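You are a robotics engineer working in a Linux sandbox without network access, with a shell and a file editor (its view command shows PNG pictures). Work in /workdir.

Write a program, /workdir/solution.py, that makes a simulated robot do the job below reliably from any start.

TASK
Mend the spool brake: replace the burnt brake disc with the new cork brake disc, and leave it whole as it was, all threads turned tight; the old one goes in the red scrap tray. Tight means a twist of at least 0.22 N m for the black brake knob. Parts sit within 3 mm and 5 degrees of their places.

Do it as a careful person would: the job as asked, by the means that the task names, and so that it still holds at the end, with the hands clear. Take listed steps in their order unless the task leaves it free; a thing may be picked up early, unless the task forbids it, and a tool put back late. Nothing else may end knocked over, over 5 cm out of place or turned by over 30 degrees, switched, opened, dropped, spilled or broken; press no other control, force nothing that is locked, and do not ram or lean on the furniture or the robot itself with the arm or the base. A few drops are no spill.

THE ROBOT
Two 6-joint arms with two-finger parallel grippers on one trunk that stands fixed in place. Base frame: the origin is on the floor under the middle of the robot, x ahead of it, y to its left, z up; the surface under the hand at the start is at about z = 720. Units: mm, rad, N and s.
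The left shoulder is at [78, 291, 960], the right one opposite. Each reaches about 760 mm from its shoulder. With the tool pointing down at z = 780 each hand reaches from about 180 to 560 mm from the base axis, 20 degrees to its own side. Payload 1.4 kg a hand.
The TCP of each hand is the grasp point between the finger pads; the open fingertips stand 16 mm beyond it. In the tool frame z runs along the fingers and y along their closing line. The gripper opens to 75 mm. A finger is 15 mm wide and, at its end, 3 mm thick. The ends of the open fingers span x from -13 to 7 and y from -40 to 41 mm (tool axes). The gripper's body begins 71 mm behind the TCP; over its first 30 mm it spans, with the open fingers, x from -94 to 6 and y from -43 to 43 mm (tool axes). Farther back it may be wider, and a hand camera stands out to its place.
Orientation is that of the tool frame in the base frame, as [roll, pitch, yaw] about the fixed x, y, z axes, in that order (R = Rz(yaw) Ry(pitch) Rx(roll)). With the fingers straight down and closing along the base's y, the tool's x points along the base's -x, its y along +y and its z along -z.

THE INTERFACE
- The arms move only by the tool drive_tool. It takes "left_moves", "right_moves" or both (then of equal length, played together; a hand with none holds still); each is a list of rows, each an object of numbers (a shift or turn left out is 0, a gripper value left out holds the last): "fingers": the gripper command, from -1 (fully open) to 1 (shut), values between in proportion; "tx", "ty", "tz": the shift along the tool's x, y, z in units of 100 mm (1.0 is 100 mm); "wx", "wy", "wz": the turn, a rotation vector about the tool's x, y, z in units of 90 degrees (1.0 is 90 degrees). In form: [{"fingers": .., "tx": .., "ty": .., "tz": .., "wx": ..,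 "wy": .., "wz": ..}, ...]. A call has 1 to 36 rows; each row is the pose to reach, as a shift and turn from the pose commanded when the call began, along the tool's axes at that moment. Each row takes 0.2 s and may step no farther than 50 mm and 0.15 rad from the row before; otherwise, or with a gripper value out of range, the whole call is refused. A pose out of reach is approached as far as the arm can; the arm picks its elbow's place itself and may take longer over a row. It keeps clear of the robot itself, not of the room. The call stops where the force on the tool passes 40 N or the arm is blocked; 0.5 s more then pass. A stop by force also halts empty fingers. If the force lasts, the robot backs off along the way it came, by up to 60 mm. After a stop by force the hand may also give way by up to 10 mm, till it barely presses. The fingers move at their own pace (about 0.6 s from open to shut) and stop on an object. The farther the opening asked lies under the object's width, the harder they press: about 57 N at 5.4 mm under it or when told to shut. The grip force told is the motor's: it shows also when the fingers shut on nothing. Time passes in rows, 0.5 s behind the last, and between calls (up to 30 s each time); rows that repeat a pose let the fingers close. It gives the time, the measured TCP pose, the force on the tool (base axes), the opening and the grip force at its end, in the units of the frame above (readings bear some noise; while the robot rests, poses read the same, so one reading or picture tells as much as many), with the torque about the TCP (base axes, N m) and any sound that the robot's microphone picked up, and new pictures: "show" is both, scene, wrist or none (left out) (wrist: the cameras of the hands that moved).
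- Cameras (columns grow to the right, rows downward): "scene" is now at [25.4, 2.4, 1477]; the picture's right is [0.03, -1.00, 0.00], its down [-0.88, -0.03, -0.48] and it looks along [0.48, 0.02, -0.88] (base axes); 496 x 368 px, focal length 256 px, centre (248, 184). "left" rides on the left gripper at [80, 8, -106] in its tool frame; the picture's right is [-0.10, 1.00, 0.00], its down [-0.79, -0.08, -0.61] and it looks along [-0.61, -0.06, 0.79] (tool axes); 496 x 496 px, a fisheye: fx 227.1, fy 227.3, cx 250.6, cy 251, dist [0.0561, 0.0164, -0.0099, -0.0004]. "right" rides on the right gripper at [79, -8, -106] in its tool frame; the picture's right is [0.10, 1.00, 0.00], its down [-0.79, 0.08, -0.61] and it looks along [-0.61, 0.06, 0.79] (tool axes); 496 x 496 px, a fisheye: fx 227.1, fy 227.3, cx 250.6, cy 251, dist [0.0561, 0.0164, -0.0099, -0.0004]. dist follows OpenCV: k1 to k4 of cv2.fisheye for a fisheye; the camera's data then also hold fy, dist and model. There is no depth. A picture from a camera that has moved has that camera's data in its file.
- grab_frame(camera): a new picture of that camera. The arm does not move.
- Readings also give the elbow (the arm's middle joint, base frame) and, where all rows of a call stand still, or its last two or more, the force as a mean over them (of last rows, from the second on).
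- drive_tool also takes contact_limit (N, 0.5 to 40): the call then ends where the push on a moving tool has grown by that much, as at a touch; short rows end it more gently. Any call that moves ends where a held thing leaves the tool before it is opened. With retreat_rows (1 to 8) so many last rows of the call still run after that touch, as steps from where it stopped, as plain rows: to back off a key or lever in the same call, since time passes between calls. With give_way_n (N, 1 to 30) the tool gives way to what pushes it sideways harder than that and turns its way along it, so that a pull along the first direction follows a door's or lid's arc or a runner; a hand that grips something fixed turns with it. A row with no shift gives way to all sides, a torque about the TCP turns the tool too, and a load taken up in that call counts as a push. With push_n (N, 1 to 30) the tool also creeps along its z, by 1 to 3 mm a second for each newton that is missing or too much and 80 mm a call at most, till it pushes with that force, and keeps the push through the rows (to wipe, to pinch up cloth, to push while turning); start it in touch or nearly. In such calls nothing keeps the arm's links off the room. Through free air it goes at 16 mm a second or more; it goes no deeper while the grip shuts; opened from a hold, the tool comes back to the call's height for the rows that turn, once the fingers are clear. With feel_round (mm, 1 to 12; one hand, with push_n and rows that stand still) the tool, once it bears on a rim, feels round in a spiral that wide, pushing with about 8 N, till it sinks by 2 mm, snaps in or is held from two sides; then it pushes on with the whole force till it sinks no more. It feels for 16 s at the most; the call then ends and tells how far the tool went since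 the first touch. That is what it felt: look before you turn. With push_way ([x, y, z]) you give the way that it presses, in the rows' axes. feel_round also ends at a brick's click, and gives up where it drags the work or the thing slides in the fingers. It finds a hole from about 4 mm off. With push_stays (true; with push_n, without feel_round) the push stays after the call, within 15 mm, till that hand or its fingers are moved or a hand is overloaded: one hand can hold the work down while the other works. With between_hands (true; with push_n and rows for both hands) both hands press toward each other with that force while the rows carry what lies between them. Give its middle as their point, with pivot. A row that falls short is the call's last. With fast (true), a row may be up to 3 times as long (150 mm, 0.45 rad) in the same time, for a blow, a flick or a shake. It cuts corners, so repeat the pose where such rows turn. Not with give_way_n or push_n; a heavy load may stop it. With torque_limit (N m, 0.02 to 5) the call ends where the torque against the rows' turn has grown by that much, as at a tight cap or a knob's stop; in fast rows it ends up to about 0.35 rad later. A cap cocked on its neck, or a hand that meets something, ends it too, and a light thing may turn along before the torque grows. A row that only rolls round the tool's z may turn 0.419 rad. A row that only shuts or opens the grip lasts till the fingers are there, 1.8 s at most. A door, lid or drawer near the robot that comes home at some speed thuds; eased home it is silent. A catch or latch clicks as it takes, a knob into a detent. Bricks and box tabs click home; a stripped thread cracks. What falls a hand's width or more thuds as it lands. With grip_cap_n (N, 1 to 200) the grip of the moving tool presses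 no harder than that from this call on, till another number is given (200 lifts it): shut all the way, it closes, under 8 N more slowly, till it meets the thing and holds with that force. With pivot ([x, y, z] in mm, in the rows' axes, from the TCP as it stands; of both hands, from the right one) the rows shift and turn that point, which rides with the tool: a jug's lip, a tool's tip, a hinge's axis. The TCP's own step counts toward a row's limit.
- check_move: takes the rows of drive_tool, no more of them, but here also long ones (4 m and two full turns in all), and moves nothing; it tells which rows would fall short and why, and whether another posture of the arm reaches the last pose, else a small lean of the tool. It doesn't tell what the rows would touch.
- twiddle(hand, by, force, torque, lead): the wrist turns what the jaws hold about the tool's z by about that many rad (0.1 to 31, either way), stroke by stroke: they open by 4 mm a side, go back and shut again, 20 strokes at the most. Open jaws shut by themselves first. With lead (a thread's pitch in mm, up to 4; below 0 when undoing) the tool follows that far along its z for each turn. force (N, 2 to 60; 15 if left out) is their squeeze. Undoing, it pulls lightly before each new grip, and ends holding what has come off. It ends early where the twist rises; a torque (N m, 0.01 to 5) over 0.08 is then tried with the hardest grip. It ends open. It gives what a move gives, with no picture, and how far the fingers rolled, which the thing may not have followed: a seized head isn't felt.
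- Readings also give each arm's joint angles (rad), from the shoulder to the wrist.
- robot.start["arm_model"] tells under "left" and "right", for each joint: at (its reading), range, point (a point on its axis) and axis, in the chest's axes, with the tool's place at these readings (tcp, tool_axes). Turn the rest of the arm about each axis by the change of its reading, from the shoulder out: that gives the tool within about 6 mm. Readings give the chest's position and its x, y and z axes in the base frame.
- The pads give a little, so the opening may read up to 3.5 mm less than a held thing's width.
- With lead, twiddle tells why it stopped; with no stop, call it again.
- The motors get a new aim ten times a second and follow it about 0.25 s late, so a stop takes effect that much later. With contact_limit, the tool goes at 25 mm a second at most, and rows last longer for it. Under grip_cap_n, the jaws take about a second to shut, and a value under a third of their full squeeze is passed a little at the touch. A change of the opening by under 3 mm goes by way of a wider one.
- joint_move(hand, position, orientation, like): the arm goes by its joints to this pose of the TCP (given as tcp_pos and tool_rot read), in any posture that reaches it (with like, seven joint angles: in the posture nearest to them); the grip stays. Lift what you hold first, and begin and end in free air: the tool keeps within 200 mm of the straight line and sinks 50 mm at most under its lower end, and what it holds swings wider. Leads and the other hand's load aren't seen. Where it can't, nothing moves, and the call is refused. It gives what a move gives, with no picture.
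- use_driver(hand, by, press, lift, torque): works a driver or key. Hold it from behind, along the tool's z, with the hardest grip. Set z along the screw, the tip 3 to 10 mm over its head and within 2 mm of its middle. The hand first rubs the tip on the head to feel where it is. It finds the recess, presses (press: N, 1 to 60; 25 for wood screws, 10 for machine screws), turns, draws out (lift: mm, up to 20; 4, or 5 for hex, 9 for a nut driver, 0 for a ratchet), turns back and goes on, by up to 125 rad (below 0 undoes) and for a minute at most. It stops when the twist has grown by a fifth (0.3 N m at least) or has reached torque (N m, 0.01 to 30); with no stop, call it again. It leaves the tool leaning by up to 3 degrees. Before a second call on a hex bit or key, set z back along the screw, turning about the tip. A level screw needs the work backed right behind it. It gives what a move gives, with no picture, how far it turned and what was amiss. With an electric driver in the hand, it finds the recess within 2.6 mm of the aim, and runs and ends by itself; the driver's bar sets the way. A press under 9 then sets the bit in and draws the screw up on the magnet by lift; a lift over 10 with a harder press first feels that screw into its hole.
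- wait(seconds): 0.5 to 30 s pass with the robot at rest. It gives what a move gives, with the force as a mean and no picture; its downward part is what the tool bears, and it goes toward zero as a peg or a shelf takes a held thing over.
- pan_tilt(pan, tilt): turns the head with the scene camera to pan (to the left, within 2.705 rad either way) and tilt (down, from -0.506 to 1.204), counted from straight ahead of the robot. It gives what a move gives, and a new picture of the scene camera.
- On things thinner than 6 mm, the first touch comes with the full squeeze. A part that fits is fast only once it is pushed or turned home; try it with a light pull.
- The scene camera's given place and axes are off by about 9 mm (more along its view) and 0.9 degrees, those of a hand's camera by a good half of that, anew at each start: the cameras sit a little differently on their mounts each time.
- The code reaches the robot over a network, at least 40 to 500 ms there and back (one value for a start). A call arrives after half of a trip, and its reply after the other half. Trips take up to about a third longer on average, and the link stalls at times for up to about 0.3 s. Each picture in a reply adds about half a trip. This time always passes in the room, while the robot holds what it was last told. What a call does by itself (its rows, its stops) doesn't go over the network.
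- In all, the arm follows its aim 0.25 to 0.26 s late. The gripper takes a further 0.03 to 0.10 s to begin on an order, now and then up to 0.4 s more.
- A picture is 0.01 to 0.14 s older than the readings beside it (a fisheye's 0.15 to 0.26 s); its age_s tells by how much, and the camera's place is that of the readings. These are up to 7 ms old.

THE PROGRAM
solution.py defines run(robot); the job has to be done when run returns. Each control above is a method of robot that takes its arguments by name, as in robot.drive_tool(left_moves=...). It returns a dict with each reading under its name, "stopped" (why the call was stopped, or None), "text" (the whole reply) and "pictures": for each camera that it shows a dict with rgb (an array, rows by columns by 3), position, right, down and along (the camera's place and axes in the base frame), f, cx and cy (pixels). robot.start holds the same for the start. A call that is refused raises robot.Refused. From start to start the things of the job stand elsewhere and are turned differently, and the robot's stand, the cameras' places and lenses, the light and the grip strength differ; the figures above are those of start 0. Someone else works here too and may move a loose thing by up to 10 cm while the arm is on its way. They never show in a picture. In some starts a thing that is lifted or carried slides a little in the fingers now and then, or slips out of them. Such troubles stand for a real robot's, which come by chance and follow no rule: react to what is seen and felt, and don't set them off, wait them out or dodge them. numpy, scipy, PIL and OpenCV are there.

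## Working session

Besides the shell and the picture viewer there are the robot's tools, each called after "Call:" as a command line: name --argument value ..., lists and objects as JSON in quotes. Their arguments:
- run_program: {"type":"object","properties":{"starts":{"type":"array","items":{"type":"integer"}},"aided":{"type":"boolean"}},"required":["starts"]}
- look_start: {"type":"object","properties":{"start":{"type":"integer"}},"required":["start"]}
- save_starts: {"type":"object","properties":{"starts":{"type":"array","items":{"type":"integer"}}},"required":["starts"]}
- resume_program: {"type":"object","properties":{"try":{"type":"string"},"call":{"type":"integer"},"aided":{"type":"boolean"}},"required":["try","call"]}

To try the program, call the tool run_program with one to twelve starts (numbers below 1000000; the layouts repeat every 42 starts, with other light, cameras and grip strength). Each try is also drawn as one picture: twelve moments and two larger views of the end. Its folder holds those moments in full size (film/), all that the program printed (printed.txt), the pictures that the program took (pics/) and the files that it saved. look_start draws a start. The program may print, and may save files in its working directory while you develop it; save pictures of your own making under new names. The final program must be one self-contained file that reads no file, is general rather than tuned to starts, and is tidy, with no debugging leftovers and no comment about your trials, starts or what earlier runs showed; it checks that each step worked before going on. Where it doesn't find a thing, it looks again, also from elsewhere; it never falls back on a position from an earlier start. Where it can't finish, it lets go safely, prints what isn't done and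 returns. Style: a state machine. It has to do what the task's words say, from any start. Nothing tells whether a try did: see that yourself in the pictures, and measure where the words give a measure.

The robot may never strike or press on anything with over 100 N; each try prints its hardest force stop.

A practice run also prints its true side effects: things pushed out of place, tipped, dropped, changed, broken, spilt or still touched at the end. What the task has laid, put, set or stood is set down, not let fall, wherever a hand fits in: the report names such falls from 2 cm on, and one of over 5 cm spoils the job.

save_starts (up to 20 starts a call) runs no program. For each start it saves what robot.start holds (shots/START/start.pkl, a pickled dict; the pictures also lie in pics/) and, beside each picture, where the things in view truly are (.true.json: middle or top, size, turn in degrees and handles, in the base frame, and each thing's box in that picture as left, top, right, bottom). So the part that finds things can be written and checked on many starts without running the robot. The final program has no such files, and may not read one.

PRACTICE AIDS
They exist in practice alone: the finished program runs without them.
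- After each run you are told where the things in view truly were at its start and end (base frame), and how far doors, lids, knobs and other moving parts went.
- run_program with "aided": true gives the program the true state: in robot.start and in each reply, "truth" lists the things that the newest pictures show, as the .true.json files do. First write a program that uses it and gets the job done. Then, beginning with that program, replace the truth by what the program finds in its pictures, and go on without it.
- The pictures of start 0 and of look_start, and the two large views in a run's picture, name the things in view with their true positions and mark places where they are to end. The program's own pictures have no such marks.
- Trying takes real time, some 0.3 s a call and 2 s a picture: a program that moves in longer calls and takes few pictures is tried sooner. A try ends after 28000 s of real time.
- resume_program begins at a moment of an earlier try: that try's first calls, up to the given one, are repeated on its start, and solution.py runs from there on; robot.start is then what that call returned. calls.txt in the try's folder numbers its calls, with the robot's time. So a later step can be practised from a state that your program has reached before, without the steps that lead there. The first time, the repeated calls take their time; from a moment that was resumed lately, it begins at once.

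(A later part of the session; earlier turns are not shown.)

View /workdir/dev/m.png

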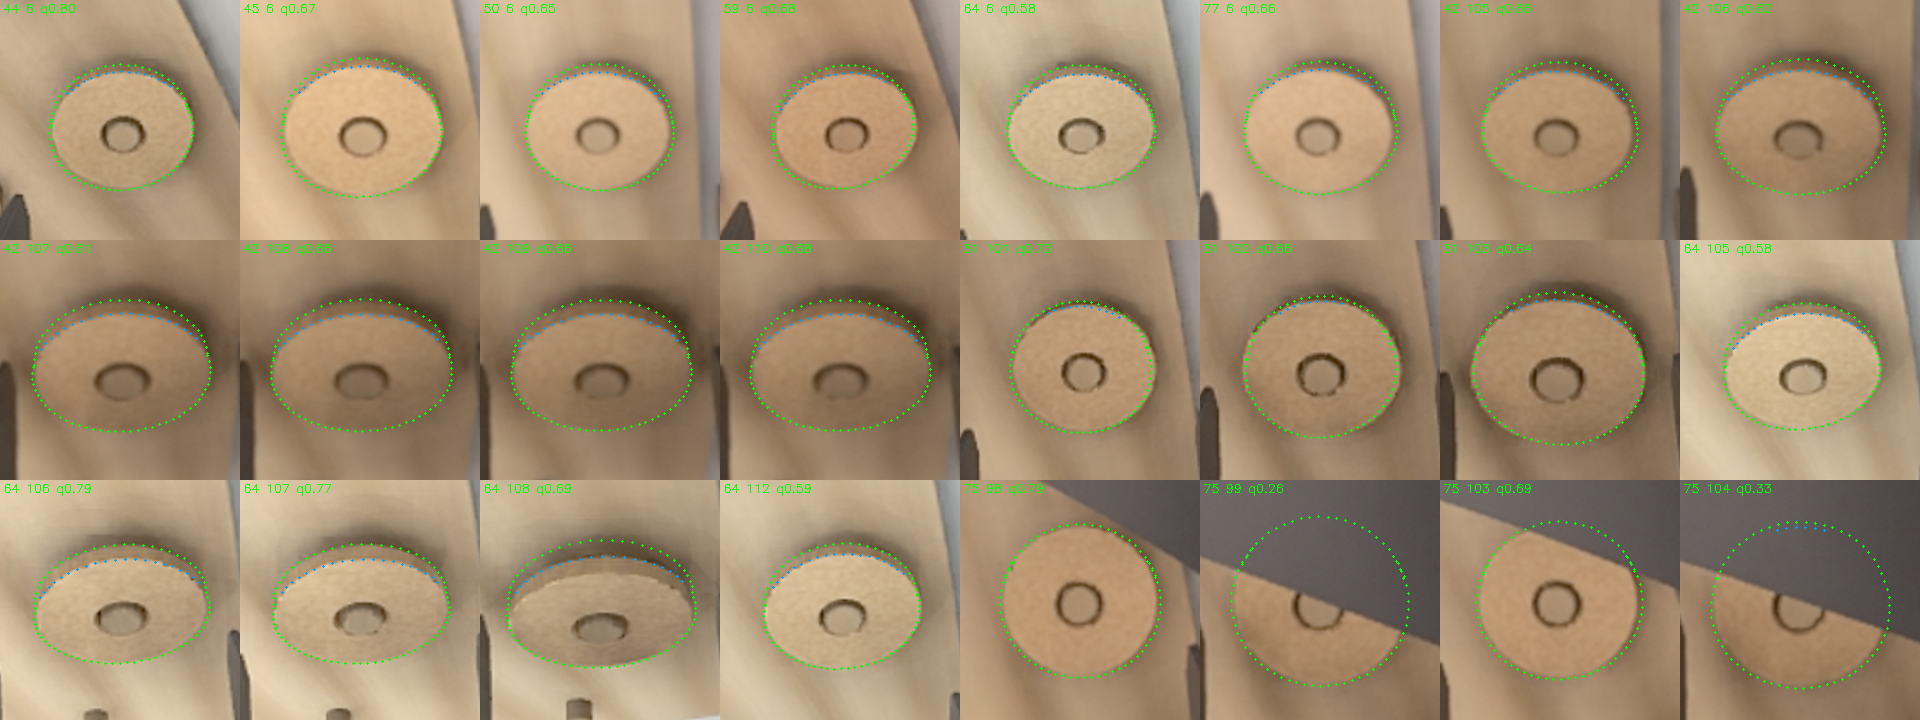

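```bash
cd /workdir; ls; wc -l src/*; cat dev/build.sh; cat src/10_geometry.py src/20_view.py
```

```text
dev
pics
runs
shots
solution.py
src
start0
  140 src/10_geometry.py
  223 src/20_view.py
   82 src/30_stand.py
  174 src/40_parts.py
  164 src/45_table.py
  137 src/50_hand.py
   73 src/60_plan.py
  302 src/70_handling.py
   54 src/80_thread.py
  206 src/90_job.py
 1555 total
#!/bin/bash
# build.sh -> dev/lib.py ; build.sh dev [extra.py] -> logged solution.py ; build.sh final
cd /workdir; cat src/*.py > dev/lib.py
if [ "$1" = final ]; then cat src/*.py > solution.py
elif [ "$1" = dev ]; then cat src/*.py ${2:+dev/$2} dev/rec.py > solution.py; fi
from collections import namedtuple

import cv2
import numpy as np
from scipy import ndimage
from scipy.optimize import least_squares
from scipy.spatial.transform import Rotation

UP = np.array([0.0, 0.0, 1.0])
DEG = np.pi / 180


class Trouble(Exception):
    """A step did not work."""


# ---------------------------------------------------------------- geometry

def turn(vector):
    return cv2.Rodrigues(np.asarray(vector, float))[0]


def turn_vector(matrix):
    return Rotation.from_matrix(matrix).as_rotvec()


def pose(position=(0, 0, 0), axes=None):
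    frame = np.eye(4)
    frame[:3, 3] = position
    if axes is not None:
        frame[:3, :3] = axes
    return frame


def inverse(frame):
    return pose(-frame[:3, :3].T @ frame[:3, 3], frame[:3, :3].T)


def carry(frame, points):
    """Points given in a frame, expressed in that frame's parent."""
    return np.asarray(points, float) @ frame[:3, :3].T + frame[:3, 3]


def shifted(frame, shift):
    return pose(frame[:3, 3] + shift, frame[:3, :3])


def raised(frame, height):
    return shifted(frame, height * UP)


def swung(frame, point, vector):
    """The frame turned by a rotation vector about a point."""
    axes = turn(vector)
    return pose(point + axes @ (frame[:3, 3] - point), axes @ frame[:3, :3])


def gap(a, b):
    """Distance and angle between two poses."""
    return (np.linalg.norm(a[:3, 3] - b[:3, 3]),
            np.linalg.norm(turn_vector(a[:3, :3].T @ b[:3, :3])))


def line(a, b, step=35.0, angle=0.11):
    """Evenly spaced poses from a (left out) to b."""
    distance, twist = gap(a, b)
    count = int(max(distance / step, twist / angle)) + 1
    vector = turn_vector(b[:3, :3] @ a[:3, :3].T)
    return [pose(a[:3, 3] + (b[:3, 3] - a[:3, 3]) * share, turn(vector * share) @ a[:3, :3])
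            for share in np.arange(1, count + 1) / count]


def unit(vectors):
    return vectors / (np.linalg.norm(vectors, axis=-1, keepdims=True) + 1e-12)


def heading(angle):
    return np.array([np.cos(angle), np.sin(angle), 0.0])


def tool_axes(yaw, lean):
    """Fingers down and leaning forward along the heading, their closing line level."""
    return turn([0, 0, yaw]) @ turn([0, -lean, 0]) @ np.diag([-1.0, 1.0, -1.0])


def angle_about(axis, a, b):
    """The turn about an axis that takes one direction toward another."""
    return np.arctan2(axis @ np.cross(a, b), a @ b - (a @ axis) * (b @ axis))


def levelled(frame, height):
    """The frame stood upright at a height."""
    return pose(np.r_[frame[:2, 3], height], turn(np.arctan2(frame[1, 0], frame[0, 0]) * UP))


def slant(frame):
    return np.arccos(min(frame[2, 2], 1.0))


class Kinematics:
    """An arm of a swivel, three parallel hinges and two wrist joints whose axes meet."""

    JOINTS = [0, 1, 3, 4, 5, 6]
    LEAST_ELBOW = 0.8

    def __init__(self, model, chest):
        self.home = np.array(model["at"])[self.JOINTS]
        self.limits = np.array(model["range"])[self.JOINTS] + [0.06, -0.06]
        self.limits[2, 0] = self.LEAST_ELBOW
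        self.points = carry(chest, model["point"])[self.JOINTS]
        self.axes = unit(np.array(model["axis"])[self.JOINTS] @ chest[:3, :3].T)
        axes = Rotation.from_matrix(np.array(model["tool_axes"]).T).as_matrix()
        self.tool = chest @ pose(model["tcp"], axes)
        roll = self.axes[5]
        self.wrist = self.points[5] + roll * (roll @ (self.points[4] - self.points[5]))

    def reaches(self, target):
        """Whether all joints stay well within their ranges at this pose."""
        swivel, hinge, _, _, sway, roll = self.axes
        base, shoulder, elbow, knuckle = self.points[:4]
        motion = target @ inverse(self.tool)
        around = angle_about(swivel, self.wrist - base, carry(motion, self.wrist) - base)
        motion = swung(motion, base, -around * swivel)
        pitch = angle_about(hinge, roll, motion[:3, :3] @ roll)
        span = carry(motion, self.wrist) - turn(pitch * hinge) @ (self.wrist - knuckle) - shoulder
        upper, lower = elbow - shoulder, knuckle - elbow
        cosine = ((span @ span - upper @ upper - lower @ lower)
                  / (2 * np.linalg.norm(upper) * np.linalg.norm(lower)))
        if abs(cosine) >= 1:
            return False
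        bend = np.arccos(cosine) - angle_about(hinge, upper, lower)
        lift = angle_about(hinge, upper + turn(bend * hinge) @ lower, span)
        rest = turn(-pitch * hinge) @ motion[:3, :3]
        aside = angle_about(sway, roll, rest @ roll)
        twist = angle_about(roll, sway, turn(-aside * sway) @ rest @ sway)
        angles = self.home + [around, lift, bend, pitch - lift - bend, aside, twist]
        return bool(np.all((angles > self.limits[:, 0]) & (angles < self.limits[:, 1])))

    def bearing(self, point):
        return np.arctan2(point[1] - self.points[0, 1], point[0] - self.points[0, 0])

# ---------------------------------------------------------------- pictures

class View:
    """A picture, with the pose of its camera as well as that is known."""

    def __init__(self, picture, frame=None):
        self.rgb = np.asarray(picture["rgb"], np.float32)
        self.focal = np.array([picture["f"], picture.get("fy", picture["f"])])
        self.centre = np.array([picture["cx"], picture["cy"]])
        self.dist = picture.get("dist")
        axes = np.array([picture["right"], picture["down"], picture["along"]]).T
        told = pose(picture["position"], Rotation.from_matrix(axes).as_matrix())
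        self.frame = told if frame is None else frame
        self.bright = self.rgb.max(axis=2)
        self.hidden = np.zeros(self.bright.shape, np.uint8)
        if self.dist is not None:
            rows, columns = np.indices(self.bright.shape)
            self.hidden[np.hypot(columns - self.centre[0], rows - self.centre[1]) > 262] = 1
        pale = self.rgb[(self.rgb.min(axis=2) > 0.72 * self.bright)
                        & (self.bright > np.percentile(self.bright, 55))]
        self.white = np.median(pale, axis=0) if len(pale) else np.full(3, 160.0)

    def _spread(self, angle):
        return 1 + sum(k * angle ** (2 * n + 2) for n, k in enumerate(self.dist))

    def project(self, points):
        """Pixels of points given in the camera's frame."""
        if self.dist is None:
            return points[..., :2] / np.maximum(points[..., 2:], 1.0) * self.focal + self.centre
        radius = np.hypot(points[..., 0], points[..., 1]) + 1e-9
        angle = np.minimum(np.arctan2(radius, points[..., 2]), 1.5)
        scale = angle * self._spread(angle) / radius
        return points[..., :2] * scale[..., None] * self.focal + self.centre

    def pixels(self, points):
        """Pixels of points given in the base frame."""
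        return self.project(carry(inverse(self.frame), points))

    def sample(self, image, pixels, order=1, outside=0.0):
        return ndimage.map_coordinates(image, [pixels[..., 1], pixels[..., 0]],
                                       order=order, cval=outside)

    def shows(self, pixels):
        return self.sample(self.hidden, pixels, order=0, outside=1) == 0

    def hide(self, pixels):
        """Marks the hull of these pixels as covered."""
        hull = cv2.convexHull(np.int32(np.round(pixels)))
        cv2.fillConvexPoly(self.hidden, hull, 1)
        cv2.polylines(self.hidden, [hull], True, 1, 4)

    def colours(self, pixels):
        """The colours at these pixels, balanced so that the table is white."""
        return np.stack([self.sample(self.rgb[..., k], pixels) for k in range(3)], -1) / self.white

    def edges(self, image, pixels, normals, reach, floor):
        """The nearest rise of an image along each normal, and whether there is one."""
        steps = np.arange(-reach - 2, reach + 2.01, 0.5)
        across = normals[:, ::-1] * [-1, 1]
        spots = pixels[:, None] + steps[:, None] * normals[:, None]
        profile = sum(self.sample(image, spots + side * across[:, None]) for side in (-1, 0, 1))
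        slope = ndimage.gaussian_filter1d(profile, 1.5, order=1, mode="nearest") * 2 / 3
        peak = (slope >= np.roll(slope, 1, 1)) & (slope > np.roll(slope, -1, 1)) & (slope > floor)
        peak[:, :4] = peak[:, -4:] = False
        best = np.where(peak, slope * np.exp(-0.5 * (steps / reach) ** 2), -1).argmax(1)
        best = np.clip(best, 1, len(steps) - 2)
        index = np.arange(len(pixels))
        before, at, after = (slope[index, best + k] for k in (-1, 0, 1))
        fine = np.clip(0.5 * (before - after) / np.minimum(before - 2 * at + after, -1e-9), -1, 1)
        return pixels + (steps[best] + 0.5 * fine)[:, None] * normals, peak[index, best]

    def normals(self, points, along, outward):
        """Pixels of edge points (camera frame) and the edges' outward normals in the picture."""
        pixels = self.project(points)
        normals = unit(self.project(points + 0.1 * along) - pixels)[:, ::-1] * [-1, 1]
        side = ((self.project(points + 0.1 * outward) - pixels) * normals).sum(1)
        return pixels, normals * np.where(side < 0, -1, 1)[:, None]


class Plan:
    """A picture redrawn as a map of the level plane at a height, its colours balanced."""

    def __init__(self, view, middle, half, height, cell):
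        self.cell = cell
        steps = np.arange(-half, half + cell / 2, cell)
        x, y = np.meshgrid(middle[0] + steps, middle[1] + steps, indexing="ij")
        self.points = np.stack([x, y, np.full_like(x, height)], -1)
        pixels = view.pixels(self.points)
        self.seen = view.shows(pixels)
        self.rgb = view.colours(pixels)

    def mask(self, colour):
        return colour(self.rgb) & self.seen


def shares(rgb):
    """Red, and green and blue as shares of it."""
    red = rgb[..., 0] + 0.01
    return red, rgb[..., 1] / red, rgb[..., 2] / red


def is_orange(rgb):
    red, green, blue = shares(rgb)
    return (red > 0.5) & (green > 0.52) & (green < 0.8) & (blue < 0.47)


def is_red(rgb):
    red, green, blue = shares(rgb)
    return (red > 0.18) & (green < 0.48) & (blue < 0.52)


def is_wood(rgb):
    red, green, blue = shares(rgb)
    return (red > 0.3) & (green > 0.66) & (green < 0.92) & (blue > 0.42) & (blue < 0.78)


def is_cork(rgb):
    red, green, blue = shares(rgb)
    return (red > 0.3) & (green > 0.6) & (green < 0.92) & (blue > 0.35) & (blue < 0.78)


def is_pale(rgb):
    return (rgb.min(-1) > 0.55) & (rgb.min(-1) > 0.85 * rgb.max(-1))


def is_dark(rgb):
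    red, green, blue = shares(rgb)
    return (rgb.max(-1) < 0.62) & (green > 0.65) & (blue > 0.5) & (blue < 1.45)


def nudge(change):
    return pose(change[:3], turn(change[3:]))


def robust_fit(misfit, start, spread, tolerance):
    """Parameters that make the misfit (pixels) small; spread is how far each may stray from 0."""
    values = np.array(start, float)
    for _ in range(8):
        residual = misfit(values)
        jacobian = np.array([(misfit(values + 1e-3 * step) - residual) / 1e-3
                             for step in np.diag(spread)]).T
        weight = 1 / (1 + (residual / tolerance) ** 2) / (0.6 * tolerance) ** 2
        normal = jacobian.T @ (jacobian * weight[:, None]) + np.eye(len(values))
        step = np.linalg.solve(normal, jacobian.T @ (weight * residual) + values / spread)
        values -= step * spread
        if np.abs(step).max() < 1e-3:
            break
    return values


# ---------------------------------------------------------------- the fingers in a hand's camera

# Corners of a finger's outline in tool axes, y counted outward from its pad.
FINGER = np.array([[5.58, 2.74, 16.3], [5.52, 7.54, -10.34], [6.03, 24.33, -52.0],
                   [4.94, 0.29, 17.17], [-7.02, -0.26, 14.92], [-46.08, 1.91, -28.7]])
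FINGER_EDGES = [(0, 1, 8, 1), (1, 2, 14, 1), (4, 5, 12, -1), (3, 4, 3, -1), (3, 0, 1, 0)]
FINGERTIP = np.array([-1.0, 0.0, 16.0])


def finger_corners(corners, width, side):
    return (corners + [0, width / 2, 0]) * [1, side, 1]


def finger_outline(width):
    points, along, outward = [], [], []
    for side in (-1, 1):
        corners = finger_corners(FINGER, width, side)
        for first, last, count, way in FINGER_EDGES:
            for share in np.arange(1, count + 1) / (count + 1):
                points.append(corners[first] + share * (corners[last] - corners[first]))
                along.append(unit(corners[last] - corners[first]))
                outward.append([0, side * way, way == 0])
    return np.array(points), np.array(along), np.array(outward, float)


def fit_mount(views, mount, width):
    """The camera's true place on the hand, from the outline of the open fingers."""
    points, along, outward = finger_outline(width)
    spread = np.array([4.5, 4.5, 4.5, 0.006, 0.006, 0.006])
    change = np.zeros(6)
    for reach in (24, 12, 6, 3, 3):
        to_camera = inverse(mount @ nudge(change))
        axes = to_camera[:3, :3].T
        found = []
        for view in views:
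            pixels, normals = view.normals(carry(to_camera, points), along @ axes, outward @ axes)
            spots, good = view.edges(view.bright, pixels, normals, reach, 6)
            good &= view.sample(view.bright, spots - 2 * normals) < 90
            found.append((spots, normals, good))

        def misfit(values):
            pixels = views[0].project(carry(inverse(mount @ nudge(values)), points))
            return np.concatenate([((pixels - spots) * normals).sum(1)[good]
                                   for spots, normals, good in found])

        change = robust_fit(misfit, change, spread, max(0.5, reach / 5))
    share = np.sum(np.abs(misfit(change)) < 0.6) / (len(points) * len(views))
    return mount @ nudge(change), share


def hide_fingers(view, mount, width):
    """Marks what the hand itself covers in its camera's picture."""
    to_camera = inverse(mount)
    root = np.array([[8, 30, -72.0], [-70, 0, -58.0], [-30, 26, -72.0]])
    shapes = [np.array([[x, y, -66.0] for x in (-90, -20, 10) for y in (-65, 0, 65)]
                       + [[x, y, -130.0] for x in (-60, 0) for y in (-45, 45)])]
    for side in (-1, 1):
        corners = finger_corners(np.vstack([FINGER, root]), width, side)
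        pad = finger_corners(np.array([[5.5, 0, -10.0], [5.5, 0, -60.0]]), width, side)
        shapes.append(np.vstack([corners[[0, 1, 3, 4, 5]], pad[:1]]))
        shapes.append(np.vstack([corners[[1, 2, 5, 6, 7, 8]], pad]))
    for shape in shapes:
        view.hide(view.project(carry(to_camera, shape)))


def hand_points(opening):
    """Points that span the fingers, the gripper's body and the camera, in tool axes."""
    finger = np.array([[7, 1, 18.5], [-7, 1, 17], [6, 8, -10], [-25, 6, -10], [6, 17, -32],
                       [-48, 10, -30], [6, 26, -55], [-70, 12, -58]])
    body = [[x, y, -71] for x in (-94, -44, 6) for y in (-55, -20, 20, 55)]
    camera = [[x, y, z] for x in (40, 66, 94) for y in (-22, 0, 22) for z in (-96, -118)]
    return np.vstack([finger_corners(finger, opening, side) for side in (-1, 1)] + [body, camera])
```

```bash
cd /workdir; cat src/30_stand.py src/40_parts.py
```

```text
# ---------------------------------------------------------------- finding the stand

TABLE = 720.0
PLATE_HALF, PLATE_HEIGHT, PLATE_BEVEL = 70.0, 12.0, 2.0
SPINDLE_TOP = 81.0
BOLTS = np.array([[x, y, 14.5] for x in (-56, 56) for y in (-56, 56)])


def slab_outline(eye, half, height, bevel, count=15):
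    """Silhouette of a rectangular slab with rounded edges, seen from a point of its frame."""
    points, along, outward = [], [], []
    for side in range(4):
        normal, tangent = heading(side * np.pi / 2), heading((side + 1) * np.pi / 2)
        depth, length = half[side % 2], half[1 - side % 2] - 10
        core = normal * (depth - bevel) + UP * (bevel if eye @ normal > depth else height - bevel)
        out = unit(np.cross(tangent, core - eye))
        out *= np.sign(out @ normal)
        points.append(core + bevel * out + np.linspace(-length, length, count)[:, None] * tangent)
        along.append(np.tile(tangent, (count, 1)))
        outward.append(np.tile(out, (count, 1)))
    return np.vstack(points), np.vstack(along), np.vstack(outward)


def find_bolt(view, pixel, radius):
    """Middle of a steel bolt head on the orange plate, or None."""
    span = int(radius + 5)
    offsets = np.stack(np.meshgrid(*[np.arange(-span, span + 1.0)] * 2), -1).reshape(-1, 2)
    distance = np.linalg.norm(offsets, axis=1)
    inner, rim = distance < radius + 1, (distance > radius + 1) & (distance < radius + 2.5)
    for _ in range(3):
        spots = pixel + offsets
        red, blue = (view.sample(view.rgb[..., k], spots) for k in (0, 2))
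        colour = (red - blue) / (red + 1)
        plate = np.median(colour[rim])
        weight = np.clip((1 - colour[inner] / max(plate, 0.1)) * 2 - 0.4, 0, 1)
        if plate < 0.4 or weight.sum() < 0.25 * radius ** 2:
            return None
        pixel = weight @ spots[inner] / weight.sum()
    clear = view.shows(spots[rim]).all() and np.percentile(red[rim], 8) > 0.55 * np.median(red[rim])
    return pixel if clear else None


def fit_slab(view, frame, shape, image, floor, reaches, bolts=()):
    """A slab's pose in the camera's frame, and how many outline points on each side bear it out.

    The guess may be well off sideways, as the hand's pose and the slab's place both are unsure."""
    guess = inverse(view.frame) @ frame
    spread = np.array([15, 15, 8, 0.05, 0.05, 0.1])
    change = np.zeros(6)
    for reach in reaches:
        seen = guess @ nudge(change)
        points, along, outward = slab_outline(inverse(seen)[:3, 3], *shape)
        axes = seen[:3, :3].T
        pixels, normals = view.normals(carry(seen, points), along @ axes, outward @ axes)
        spots, good = view.edges(image, pixels, normals, reach, floor)
        good &= view.shows(spots + 2 * normals) & view.shows(spots - 2 * normals)
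        good &= view.sample(view.bright, spots + 3 * normals) > 0.4 * np.median(view.bright)
        heads = []
        for bolt in bolts if reach < 6 else ():
            middle = carry(seen, bolt)
            pixel = find_bolt(view, view.project(middle), 8 * view.focal[0] / np.linalg.norm(middle))
            if pixel is not None:
                heads.append((bolt, pixel))

        def misfit(values):
            moved = guess @ nudge(values)
            outline = ((view.project(carry(moved, points)) - spots) * normals).sum(1)[good]
            return np.concatenate([outline] + [view.project(carry(moved, bolt)) - pixel
                                               for bolt, pixel in heads for _ in range(2)])

        change = robust_fit(misfit, change, spread, max(0.5, reach / 5))
    good[good] = np.abs(misfit(change)[:good.sum()]) < 0.8
    return guess @ nudge(change), good.reshape(4, -1).sum(1)


def fit_stand(view, frame, reaches=(24, 12, 6, 3, 3)):
    """The stand's pose in the camera's frame, or None."""
    shape = ((PLATE_HALF, PLATE_HALF), PLATE_HEIGHT, PLATE_BEVEL)
    seen, support = fit_slab(view, frame, shape, view.rgb[..., 2] - view.rgb[..., 0], 7, reaches, BOLTS)
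    return seen if support.sum() >= 24 and np.sort(support)[1] >= 4 else None



# ---------------------------------------------------------------- the round parts

PAD = np.array([1.5, 0.0, 13.0])
BORE = 9.0
LOBES = 8
SPOKES = np.array([heading(angle) for angle in np.arange(64) * np.pi / 32])


class Part:
    """A stack of cylinders (radius, bottom, top), and what is known of its whereabouts."""

    def __init__(self, name, cylinders, colour, seat, width, low, crease=None, wave=0.0):
        self.name, self.cylinders, self.colour = name, cylinders, colour
        self.seat = seat        # height of its underside over the table when fitted
        self.width = width      # where the fingers hold it
        self.low = low          # height of the fingertips over its underside
        self.crease = crease    # height at which its bright top gives way to its darker wall
        self.wave = wave        # how far the lobes of its top cylinder stand out
        self.radius, _, self.brim = max(cylinders)
        self.height = cylinders[-1][2]
        self.base, self.local = None, None
        self.missing = True

    @property
    def frame(self):
        """Pose of the middle of its underside."""
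        return self.local if self.base is None else self.base.frame @ self.local

    def put(self, base, frame):
        """Notes where it is, and what it goes with: the stand, the tray, a hand or None."""
        self.base, self.missing = base, False
        self.local = frame if base is None else inverse(base.frame) @ frame

    def lose(self):
        """Notes that it has to be looked for, starting from where it last was."""
        self.put(None, levelled(self.frame, TABLE))
        self.missing = True

    @property
    def squeeze(self):
        """An opening that holds it with full force, yet catches nothing else if it slips out."""
        return self.width - 11

    def hold(self, lean):
        """Its best pose in a hand that leans so far."""
        axes = tool_axes(0, lean)
        pad_height = ((PAD - hand_points(0)[:2]) @ axes[2]).max()
        return inverse(pose((self.low + pad_height) * UP - axes @ PAD, axes))

    def wall(self, cylinder, points):
        """The cylinder's radius in the direction of these points."""
        wave = self.wave if cylinder is self.cylinders[-1] else 0.0
        return cylinder[0] + wave * np.cos(LOBES * np.arctan2(points[..., 1], points[..., 0]))

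    def covers(self, eye, points):
        """Whether the part lies on the lines of sight through these points of its frame."""
        rays = (points - eye) / (points - eye)[:, 2:]
        hit = np.zeros(len(points), bool)
        for cylinder in self.cylinders:
            passing = eye + (np.linspace(*cylinder[1:], 13)[:, None, None] - eye[2]) * rays
            hit |= (np.linalg.norm(passing[..., :2], axis=-1) < self.wall(cylinder, passing)).any(0)
        return hit

    def rims(self):
        """Points on the cylinders' rims, and the outward direction at each."""
        rings = np.array([self.wall(cylinder, SPOKES)[:, None] * SPOKES + height * UP
                          for cylinder in self.cylinders for height in cylinder[1:]])
        along = np.roll(rings, -1, 1) - np.roll(rings, 1, 1)
        return rings.reshape(-1, 3), unit(np.cross(along, UP)).reshape(-1, 3)

    def face(self):
        """Points on its widest face."""
        return (self.radius - 5) * SPOKES + self.brim * UP

    def outline(self, eye):
        """The edge points that show from a point of the part's frame.

        With them come their outward directions, and which of them lie on the crease."""
        points, outward = self.rims()
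        shown = ~self.covers(eye, points + 0.3 * outward)
        crease = np.zeros(len(points), bool)
        if self.crease is not None:
            sight = unit(eye - points)
            crease = ~shown & (points[:, 2] == self.height) & ((outward * sight).sum(1) > 0.25)
            points[crease, 2] = self.crease
        shown |= crease
        return points[shown], outward[shown], crease[shown]

    def contrast(self, view, face):
        """An image that rises outward across the part's silhouette, given pixels on its face."""
        if self.colour is is_dark:
            return ndimage.grey_opening(view.bright, 5)
        tints = [np.log((view.rgb[..., k] + 8) / (view.rgb[..., 0] + 8)) for k in (1, 2)]
        if self.colour is is_red:
            return 120 * np.exp(tints[0])
        return 200 * np.hypot(*[tint - np.median(view.sample(tint, face)) for tint in tints])

    def hide(self, view):
        """Marks what the part covers in a picture."""
        for points in self.rims()[0].reshape(len(self.cylinders), -1, 3):
            view.hide(view.pixels(carry(self.frame, points)))


def grasp(frame, yaw, hold):
    """The hand's pose that goes with a part's pose and hold, seen from a heading."""
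    tilt = turn(unit(np.cross(UP, frame[:3, 2])) * slant(frame))
    return pose(frame[:3, 3], tilt @ turn(yaw * UP)) @ inverse(hold)


def placed(frame, change):
    """A part's pose after a shift and a tilt, and then a spin about its axis."""
    return frame @ nudge(np.r_[change[:5], 0]) @ pose(axes=turn(change[5] * UP))


def fit_outline(view, part, guess, spin, spread, reaches):
    """The change to a guessed pose (camera frame) that fits best, and the share of edges that fit."""
    image = part.contrast(view, view.project(carry(guess, part.face())))
    shade = -100 * np.log(view.bright + 8)
    change = np.r_[np.zeros(5), spin]
    for reach in reaches:
        seen = placed(guess, change)
        points, outward, crease = part.outline(inverse(seen)[:3, 3])
        axes = seen[:3, :3].T
        pixels, normals = view.normals(carry(seen, points), np.cross(UP, outward) @ axes, outward @ axes)
        spots, good = view.edges(image, pixels, normals, reach, 3)
        spots[crease], good[crease] = view.edges(shade, pixels[crease], normals[crease], reach, 3)
        shown = view.shows(pixels + 2 * normals) & view.shows(pixels - 2 * normals)
        good &= shown

        def misfit(values):
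            pixels = view.project(carry(placed(guess, values), points))
            return ((pixels - spots) * normals).sum(1)[good]

        change = robust_fit(misfit, change, np.r_[spread, 1 if part.wave else 1e-3], max(0.8, reach / 5))
    fitting = np.sum(1 / (1 + (misfit(change) / 1.3) ** 4))
    return change, fitting / max(shown.sum(), 0.5 * len(points))


def fit_part(view, part, frame, spread, reaches=(10, 6, 3, 3)):
    """A part's pose, and how well the picture bears it out (0 to 1).

    Spread is how far the guess may be off along the part's three axes and about the two level ones."""
    guess = inverse(view.frame) @ frame
    spins = np.array([0, -1, 1] if part.wave else [0]) * 2 * np.pi / (3 * LOBES)
    change, fitting = max((fit_outline(view, part, guess, spin, spread, reaches) for spin in spins),
                          key=lambda fit: fit[1])
    frame = placed(frame, np.r_[change[:5], 0])
    face = view.pixels(carry(frame, part.face()))
    coloured = np.sum(part.colour(view.colours(face)) & view.shows(face)) / max(view.shows(face).sum(), 16)
    return frame, fitting * min(1.0, 1.5 * coloured)


def part_candidates(view, part, middle, half, count=4):
    """Likely places of a part that stands upright within a square, at the height of its middle."""
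    plan = Plan(view, middle, half + part.radius, middle[2] + part.brim, 2.0)
    smooth = ndimage.gaussian_filter(plan.rgb, (0.8, 0.8, 0))
    slope_x, slope_y = np.gradient(np.log(smooth + 0.1), axis=(0, 1))
    inside = ndimage.binary_erosion(plan.seen, iterations=2)
    coloured = plan.mask(part.colour).astype(float)
    rim, face = 0.0, 0.0
    for angle in np.arange(24) * np.pi / 12:
        cos, sin = np.cos(angle), np.sin(angle)
        across = np.linalg.norm(slope_x * cos + slope_y * sin, axis=-1)
        along = np.linalg.norm(slope_y * cos - slope_x * sin, axis=-1)
        edge = np.clip((across - 2 * along) / 0.08, 0, 1) * inside
        spoke = np.array([cos, sin]) / plan.cell
        rim = rim + np.roll(edge, np.int32(np.round(-spoke * part.radius)), (0, 1))
        face = face + np.roll(coloured, np.int32(np.round(-spoke * (part.radius - 5))), (0, 1))
    score = ndimage.gaussian_filter(rim * face, 0.7)
    score[np.abs(plan.points[..., :2] - middle[:2]).max(-1) > half] = 0
    peaks = (score == ndimage.maximum_filter(score, 9)) & (score > 50)
    return plan.points[peaks][np.argsort(-score[peaks])[:count]] - part.brim * UP
```

```bash
cd /workdir; cat src/45_table.py src/50_hand.py src/60_plan.py
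```

```text
# ---------------------------------------------------------------- the table and what is on it

MIDDLE = np.array([450.0, 0.0, TABLE])
CLUTTER_HEIGHT = 70.0


class Slab:
    """A flat, rectangular thing of one colour: the stand's plate, the tray or the peg board."""

    def __init__(self, name, half, face, height, colour, hollow=0.0):
        self.name, self.half, self.colour = name, np.array(half), colour
        self.face = face        # height of the surface on which a part would lie
        self.height = height
        self.hollow = hollow    # radius within which other things cover it
        self.frame = None

    def beyond(self, points, frame=None):
        """How far points lie outside its outline."""
        local = carry(inverse(self.frame if frame is None else frame), points)
        return (np.abs(local[..., :2]) - self.half).max(-1)

    def hide(self, view):
        edge = np.linspace(-1, 1, 5)
        box = np.array([[x, y, z] for x in edge for y in edge for z in (0, 1)])
        view.hide(view.pixels(carry(self.frame, box * np.r_[self.half + 8, self.height])))

    def find(self, view, middle, half):
        """Its likeliest pose within a square, or None."""
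        cell, span = 4.0, np.linalg.norm(self.half) + 16
        plan = Plan(view, middle, half + span, TABLE + max(self.face, self.height / 2), cell)
        coloured = np.float32(plan.mask(self.colour))
        votes = coloured - plan.mask(is_pale)
        steps = cell * np.arange(-int(span / cell), int(span / cell) + 1)
        offsets = np.stack(np.meshgrid(steps, steps, [0], indexing="ij"), -1)[:, :, 0]
        clear = np.linalg.norm(offsets, axis=-1) >= self.hollow
        best, found = 0.42, None
        for yaw in np.arange(0, 90 if self.half[0] == self.half[1] else 180, 5) * DEG:
            beyond = self.beyond(offsets, pose(axes=turn(yaw * UP)))
            inner, outer = (beyond < 0) & (beyond > -25) & clear, (beyond >= 0) & (beyond < 16)
            score = (cv2.filter2D(votes, -1, np.float32(inner / inner.sum()), borderType=0)
                     - cv2.filter2D(coloured, -1, np.float32(outer / outer.sum()), borderType=0))
            if score.max() > best:
                best = score.max()
                x, y, _ = plan.points.reshape(-1, 3)[score.argmax()]
                found = pose([x, y, TABLE], turn(yaw * UP))
        return found


def bare_table(plan, stand):
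    """The even, pale surface that joins on to the stand."""
    shade = np.log(ndimage.gaussian_filter(plan.rgb, (1, 1, 0)) + 0.05)
    slope = np.abs(np.gradient(shade, plan.cell, axis=(0, 1)))
    even = np.hypot(*slope).max(-1) < 0.005
    regions, _ = ndimage.label(ndimage.binary_opening(even & plan.mask(is_pale), iterations=2))
    joined = np.unique(regions[(stand.beyond(plan.points) < 45) & (regions > 0)])
    bare = np.isin(regions, joined)
    return ndimage.binary_dilation(bare, iterations=2, mask=plan.mask(is_pale))


class Bench:
    """What is known of the table and of the things on it."""

    def __init__(self):
        self.stand = Slab("stand", (PLATE_HALF, PLATE_HALF), PLATE_HEIGHT, 15, is_orange, 50)
        self.tray = Slab("scrap tray", (65, 80), 4, 30, is_red)
        self.board = Slab("peg board", (85, 135), 12, 30, is_wood)
        self.knob = Part("knob", [(14.3, 0.3, 12), (21, 11.8, 23.5)], is_dark, 72, 42, 6, 23.5, 1.0)
        self.bush = Part("bush", [(16, 0, 12)], is_red, 60, 32, 3.5)
        self.hub = Part("hub", [(45.7, 0, 4), (25, 4, 36)], is_dark, 24, 49, 12)
        self.burnt = Part("burnt disc", [(28.15, 0, 6)], is_dark, 18, 56, -3.5)
        self.cork = Part("cork disc", [(28, 0, 6)], is_cork, 18, 56, -3.5, 5.8)
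        self.parts = [self.knob, self.bush, self.hub, self.burnt, self.cork]
        self.plan = self.bare = self.clutter = None

    @property
    def slabs(self):
        return [slab for slab in (self.stand, self.tray, self.board) if slab.frame is not None]

    def survey(self, view):
        """Charts the table from a picture of the head's camera."""
        for slab in (self.stand, self.tray, self.board):
            slab.frame = slab.find(view, MIDDLE, 450)
            if slab.frame is None:
                raise Trouble(f"the {slab.name} is not in sight")
        seen = fit_stand(view, self.stand.frame, (3, 2, 2))
        if seen is not None:
            self.stand.frame[:3, :3] = levelled(view.frame @ seen, TABLE)[:3, :3]
        self.plan = Plan(view, MIDDLE, 560, TABLE, 4.0)
        self.bare = bare_table(self.plan, self.stand)
        self.clutter = self.plan.seen & ~self.plan.mask(is_pale)
        for slab in self.slabs:
            self.clutter &= slab.beyond(self.plan.points) > 24

    def seat(self, part):
        return raised(self.stand.frame, part.seat)

    def on_axis(self, frame):
        return np.linalg.norm(frame[:2, 3] - self.stand.frame[:2, 3]) < 5

    def is_parked(self, part):
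        return part.base is None and self.stand.beyond(part.frame[:3, 3]) > 0

    def apart(self, point):
        """How far each cell of the chart lies from a point, seen from above."""
        return np.linalg.norm(self.plan.points[..., :2] - point[:2], axis=-1)

    def others(self, part):
        """The parts whose places are known, but for this one."""
        return [other for other in self.parts if other is not part and not other.missing]

    def heights(self, part):
        """The top of everything but this part, widened a little."""
        heights = np.where(self.clutter, TABLE + CLUTTER_HEIGHT, TABLE)
        for slab in self.slabs:
            heights[slab.beyond(self.plan.points) < 0] = TABLE + slab.height
        heights[self.tray.beyond(self.plan.points) < -6] = TABLE + self.tray.face
        heights[self.apart(self.stand.frame[:3, 3]) < 8] = TABLE + SPINDLE_TOP
        for other in self.others(part):
            apart = self.apart(other.frame[:3, 3])
            for radius, _, top in other.cylinders:
                heights[apart < radius] = np.maximum(heights[apart < radius], other.frame[2, 3] + top)
        return ndimage.maximum_filter(heights, 5)

    def depths(self, heights, points):
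        """How deep points lie under these heights."""
        cells = np.round((points[:, :2] - self.plan.points[0, 0, :2]) / self.plan.cell)
        return heights[tuple(np.int32(cells).clip(0, len(heights) - 1).T)] - points[:, 2]

    def spots(self, part, kept=None):
        """Places on the bare table with room for a part and the fingers, each with its cost."""
        free = self.bare.copy()
        for slab in self.slabs:
            free &= slab.beyond(self.plan.points) > 6
        for other in self.others(part):
            free &= self.apart(other.frame[:3, 3]) > other.radius + 12
        if kept is not None:
            free &= self.apart(kept[:3, 3]) > self.hub.radius + 12
        spare = ndimage.distance_transform_edt(free) * self.plan.cell - max(part.radius, 38)
        cost = 0.04 * self.apart(self.stand.frame[:3, 3]) + 0.6 * np.maximum(16 - spare, 0)
        cost[spare < 0] = np.inf
        spots = []
        while len(spots) < 14 and cost.min() < np.inf:
            point = self.plan.points.reshape(-1, 3)[cost.argmin()]
            spots.append((cost.min(), pose(point)))
            cost[self.apart(point) < 30] = np.inf
        return spots

    def is_free(self, view, point, part):
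        """Whether a close view shows bare table there; if not, the place is struck off."""
        for thing in self.slabs + self.others(part):
            thing.hide(view)
        plan = Plan(view, point, part.radius, TABLE, 3.0)
        inside = np.linalg.norm(plan.points - point, axis=-1) < part.radius
        tinted = plan.mask(lambda rgb: rgb.min(-1) < 0.7 * rgb.max(-1))
        if np.sum(tinted & inside) < 12:
            return True
        self.bare &= self.apart(point) > part.radius
        return False

    def surface(self, point):
        """Height of the surface on which a part would lie there."""
        return TABLE + max([slab.face for slab in self.slabs if slab.beyond(point) < 0], default=0)


# ---------------------------------------------------------------- an arm with its hand

OPEN = 75.0
PLATFORM_FRONT, PLATFORM_SIDE, PLATFORM_TOP = 174.0, 445.0, 856.0


class Hand:
    """Its poses are true ones: the readings, corrected by what its camera last saw."""

    def __init__(self, robot, side):
        self.robot, self.side = robot, side
        start = robot.start
        chest = pose(start["chest position"],
                     Rotation.from_matrix(np.array(start["chest axes"]).T).as_matrix())
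        self.arm = Kinematics(start["arm_model"][side], chest)
        self.take(start)
        self.command = self.reading
        self.offset, self.tilt, self.corrected = np.zeros(3), np.eye(3), False
        self.open_views = [View(start["pictures"][side])]
        self.mount = inverse(self.reading) @ self.open_views[0].frame
        self.told_mount, self.calibrated = self.mount, False

    def take(self, reply):
        self.reply = reply
        axes = Rotation.from_euler("xyz", reply[self.side + "_tool_rot"]).as_matrix()
        self.reading = pose(reply[self.side + "_tcp_pos"], axes)
        self.width = reply[self.side + "_width"]
        self.force = np.array(reply[self.side + "_ft_force"])
        self.moment = np.array(reply[self.side + "_moment"])

    def as_true(self, frame):
        return pose(frame[:3, 3] + self.offset, self.tilt @ frame[:3, :3])

    def as_read(self, frame):
        return pose(frame[:3, 3] - self.offset, self.tilt.T @ frame[:3, :3])

    @property
    def frame(self):
        return self.as_true(self.reading)

    @property
    def aim(self):
        return self.as_true(self.command)

    def correct(self, camera):
        """Takes in the camera's true pose."""
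        true = camera @ inverse(self.mount)
        self.offset = true[:3, 3] - self.reading[:3, 3]
        self.tilt = true[:3, :3] @ self.reading[:3, :3].T
        self.corrected = True

    def bearing(self, frame):
        return self.arm.bearing(frame[:3, 3])

    def platform_depth(self, frame):
        """How far the hand would have to rise to be clear of the robot's own platform."""
        points = carry(self.as_read(frame), hand_points(OPEN))
        over = (points[:, 0] < PLATFORM_FRONT) & (np.abs(points[:, 1]) < PLATFORM_SIDE)
        return np.max(PLATFORM_TOP - points[over, 2], initial=-np.inf)

    def reaches(self, frame):
        """Whether it gets there and well above, with something to spare."""
        farther = shifted(frame, 12 * heading(self.bearing(frame)))
        higher = raised(farther, max(30, TABLE + 140 - frame[2, 3]))
        return self.platform_depth(frame) <= 0 and all(
            self.arm.reaches(self.as_read(each)) for each in (frame, farther, higher))

    def distance(self, point):
        return np.linalg.norm(point[:2] - self.arm.points[0, :2])

    def high_pose(self, bearing, radius, height=990.0, lean=0.2):
        """A pose well over the table, in a direction from the shoulder."""
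        point = np.r_[self.arm.points[0, :2], height] + radius * heading(bearing)
        return self.as_true(pose(point, tool_axes(bearing, lean)))

    def porch(self, frame):
        """The pose by which it comes from its rest to a place over the table, and goes back."""
        return self.high_pose(self.bearing(frame), np.clip(self.distance(frame[:3, 3]), 270, 340))

    def rest_pose(self):
        return self.high_pose(0.8 if self.side == "left" else -0.8, 275)

    def lookout(self, point):
        """A pose from which its camera overlooks a place."""
        radius = np.clip(self.distance(point) + 20, 270, 400)
        return self.high_pose(np.clip(self.arm.bearing(point), -1.2, 1.2), radius, 900.0, 0.0)

    def steer(self, target):
        """The aim that makes up for the soft arm's present lag."""
        lag = self.aim[:3, 3] - self.frame[:3, 3]
        sag = turn_vector(self.aim[:3, :3] @ self.frame[:3, :3].T)
        return pose(target[:3, 3] + lag.clip(-14, 14), turn(sag.clip(-0.1, 0.1)) @ target[:3, :3])

    def run(self, steps, **options):
        """Plays (pose as read, opening or None) pairs; tells why it stopped, if it did."""
        for first in range(0, len(steps), 36):
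            batch, rows = steps[first:first + 36], []
            for frame, opening in batch:
                step = inverse(self.command) @ frame
                values = np.r_[step[:3, 3] / 100, turn_vector(step[:3, :3]) / (90 * DEG)]
                rows.append(dict(zip(("tx", "ty", "tz", "wx", "wy", "wz"), values.tolist())))
                if opening is not None:
                    rows[-1]["fingers"] = float(1 - 2 * opening / OPEN)
            self.take(self.robot.drive_tool(**{self.side + "_moves": rows}, **options))
            self.command = batch[-1][0]
            short = "out of reach" in self.reply["text"] or gap(self.command, self.reading)[0] > 30
            if self.reply["stopped"] or short:
                self.command = self.reading
                return self.reply["stopped"] or "the arm fell short"
        return None

    def go(self, *stations, step=35.0, opening=None, **options):
        """Moves in straight lines and comes to rest."""
        frames, last = [], self.aim
        for station in stations:
            frames += line(last, station, step) + [station]
            last = station
        stopped = self.run([(self.as_read(frame), opening) for frame in frames + [last]], **options)
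        if stopped:
            raise Trouble(stopped)

    def view(self):
        picture = self.reply["pictures"][self.side]
        if not self.calibrated and self.width > OPEN - 1:
            self.open_views.append(View(picture))
            mount, share = fit_mount(self.open_views[-3:], self.told_mount, OPEN)
            if share > 0.5:
                self.mount, self.calibrated = mount, share > 0.75
        view = View(picture, self.frame @ self.mount)
        hide_fingers(view, self.mount, self.width)
        return view

    def look(self, *stations, **options):
        self.go(*stations, show="wrist", **options)
        return self.view()


# ---------------------------------------------------------------- choosing hands and postures

LEANS = np.array([-20, -14, -8, 0, 7, 13, 19, 25, 30, 35]) * DEG
VEERS = np.array([0, -12, 12, -25, 25, -40, 40, -55, 55, -70, 70]) * DEG
EASY_LEAN = 11 * DEG

Posture = namedtuple("Posture", "cost frame yaw")
Route = namedtuple("Route", "cost hand hold take give")


def cheapest(options):
    return min((option for option in options if option is not None),
               key=lambda option: option.cost, default=None)


class Planner:
    """Weighs the ways of handling one part: the hand should lean little and touch nothing."""

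    def __init__(self, bench, part, swing=0.0):
        self.bench, self.part = bench, part
        self.swing = swing      # how far the hand has to turn either way at the spindle
        self.heights = bench.heights(part)
        self.points = hand_points(OPEN)

    def intrusion(self, frame):
        depths = self.bench.depths(self.heights, carry(frame, self.points))
        depths[self.points[:, 2] > 0] -= 14
        return np.maximum(depths + 8, 0).sum()

    def posture(self, hand, hold, places):
        """The best of these (cost, pose) places and a heading there, or None."""
        options = []
        for cost, frame in places:
            swing = self.swing if self.bench.on_axis(frame) else 0.0
            for veer in VEERS:
                yaw = hand.bearing(frame) + veer
                grasps = [grasp(frame, yaw + side, hold) for side in {-swing, 0.0, swing}]
                price = cost + 0.1 * abs(veer) / DEG + 0.5 * max(map(self.intrusion, grasps))
                options.append((Posture(price, frame, yaw), grasps))
        options.sort(key=lambda option: option[0].cost)
        return next((posture for posture, grasps in options if all(map(hand.reaches, grasps))), None)

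    def route(self, hands, source, places):
        """The best way to take the part and set it down at one of the places, or None."""
        best, least = None, min((cost for cost, _ in places), default=0)
        for lean in sorted(LEANS, key=lambda lean: abs(lean - EASY_LEAN)):
            hold, cost = self.part.hold(lean), 0.35 * abs(lean - EASY_LEAN) / DEG
            for hand in hands:
                take = self.posture(hand, hold, [(cost, source)])
                if take is None or best and take.cost + least >= best.cost:
                    continue
                give = self.posture(hand, hold, places)
                if give is not None:
                    best = cheapest([best, Route(take.cost + give.cost, hand, hold, take, give)])
        return best

    def relays(self, hands, places):
        """Spots on the table from which the part can be taken on to one of the places."""
        onward = [(cost, frame, self.route(hands, frame, places))
                  for cost, frame in self.bench.spots(self.part)]
        return [(cost + route.cost, frame) for cost, frame, route in onward if route]

    def safe_level(self, hand, start, goal, hold):
        """The lowest height at which the hand, with what it holds, can pass between two poses."""
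        points = self.points
        if hold is not None:
            rims = self.part.rims()[0][::4]
            points = np.vstack([points, carry(hold, rims), carry(hold, rims / 2), hold[:3, 3]])
        return max(frame[2, 3] + max(self.bench.depths(self.heights, carry(frame, points)).max() + 18,
                                     hand.platform_depth(frame) + 10)
                   for frame in [start] + line(start, goal, 10.0, 0.06))
```

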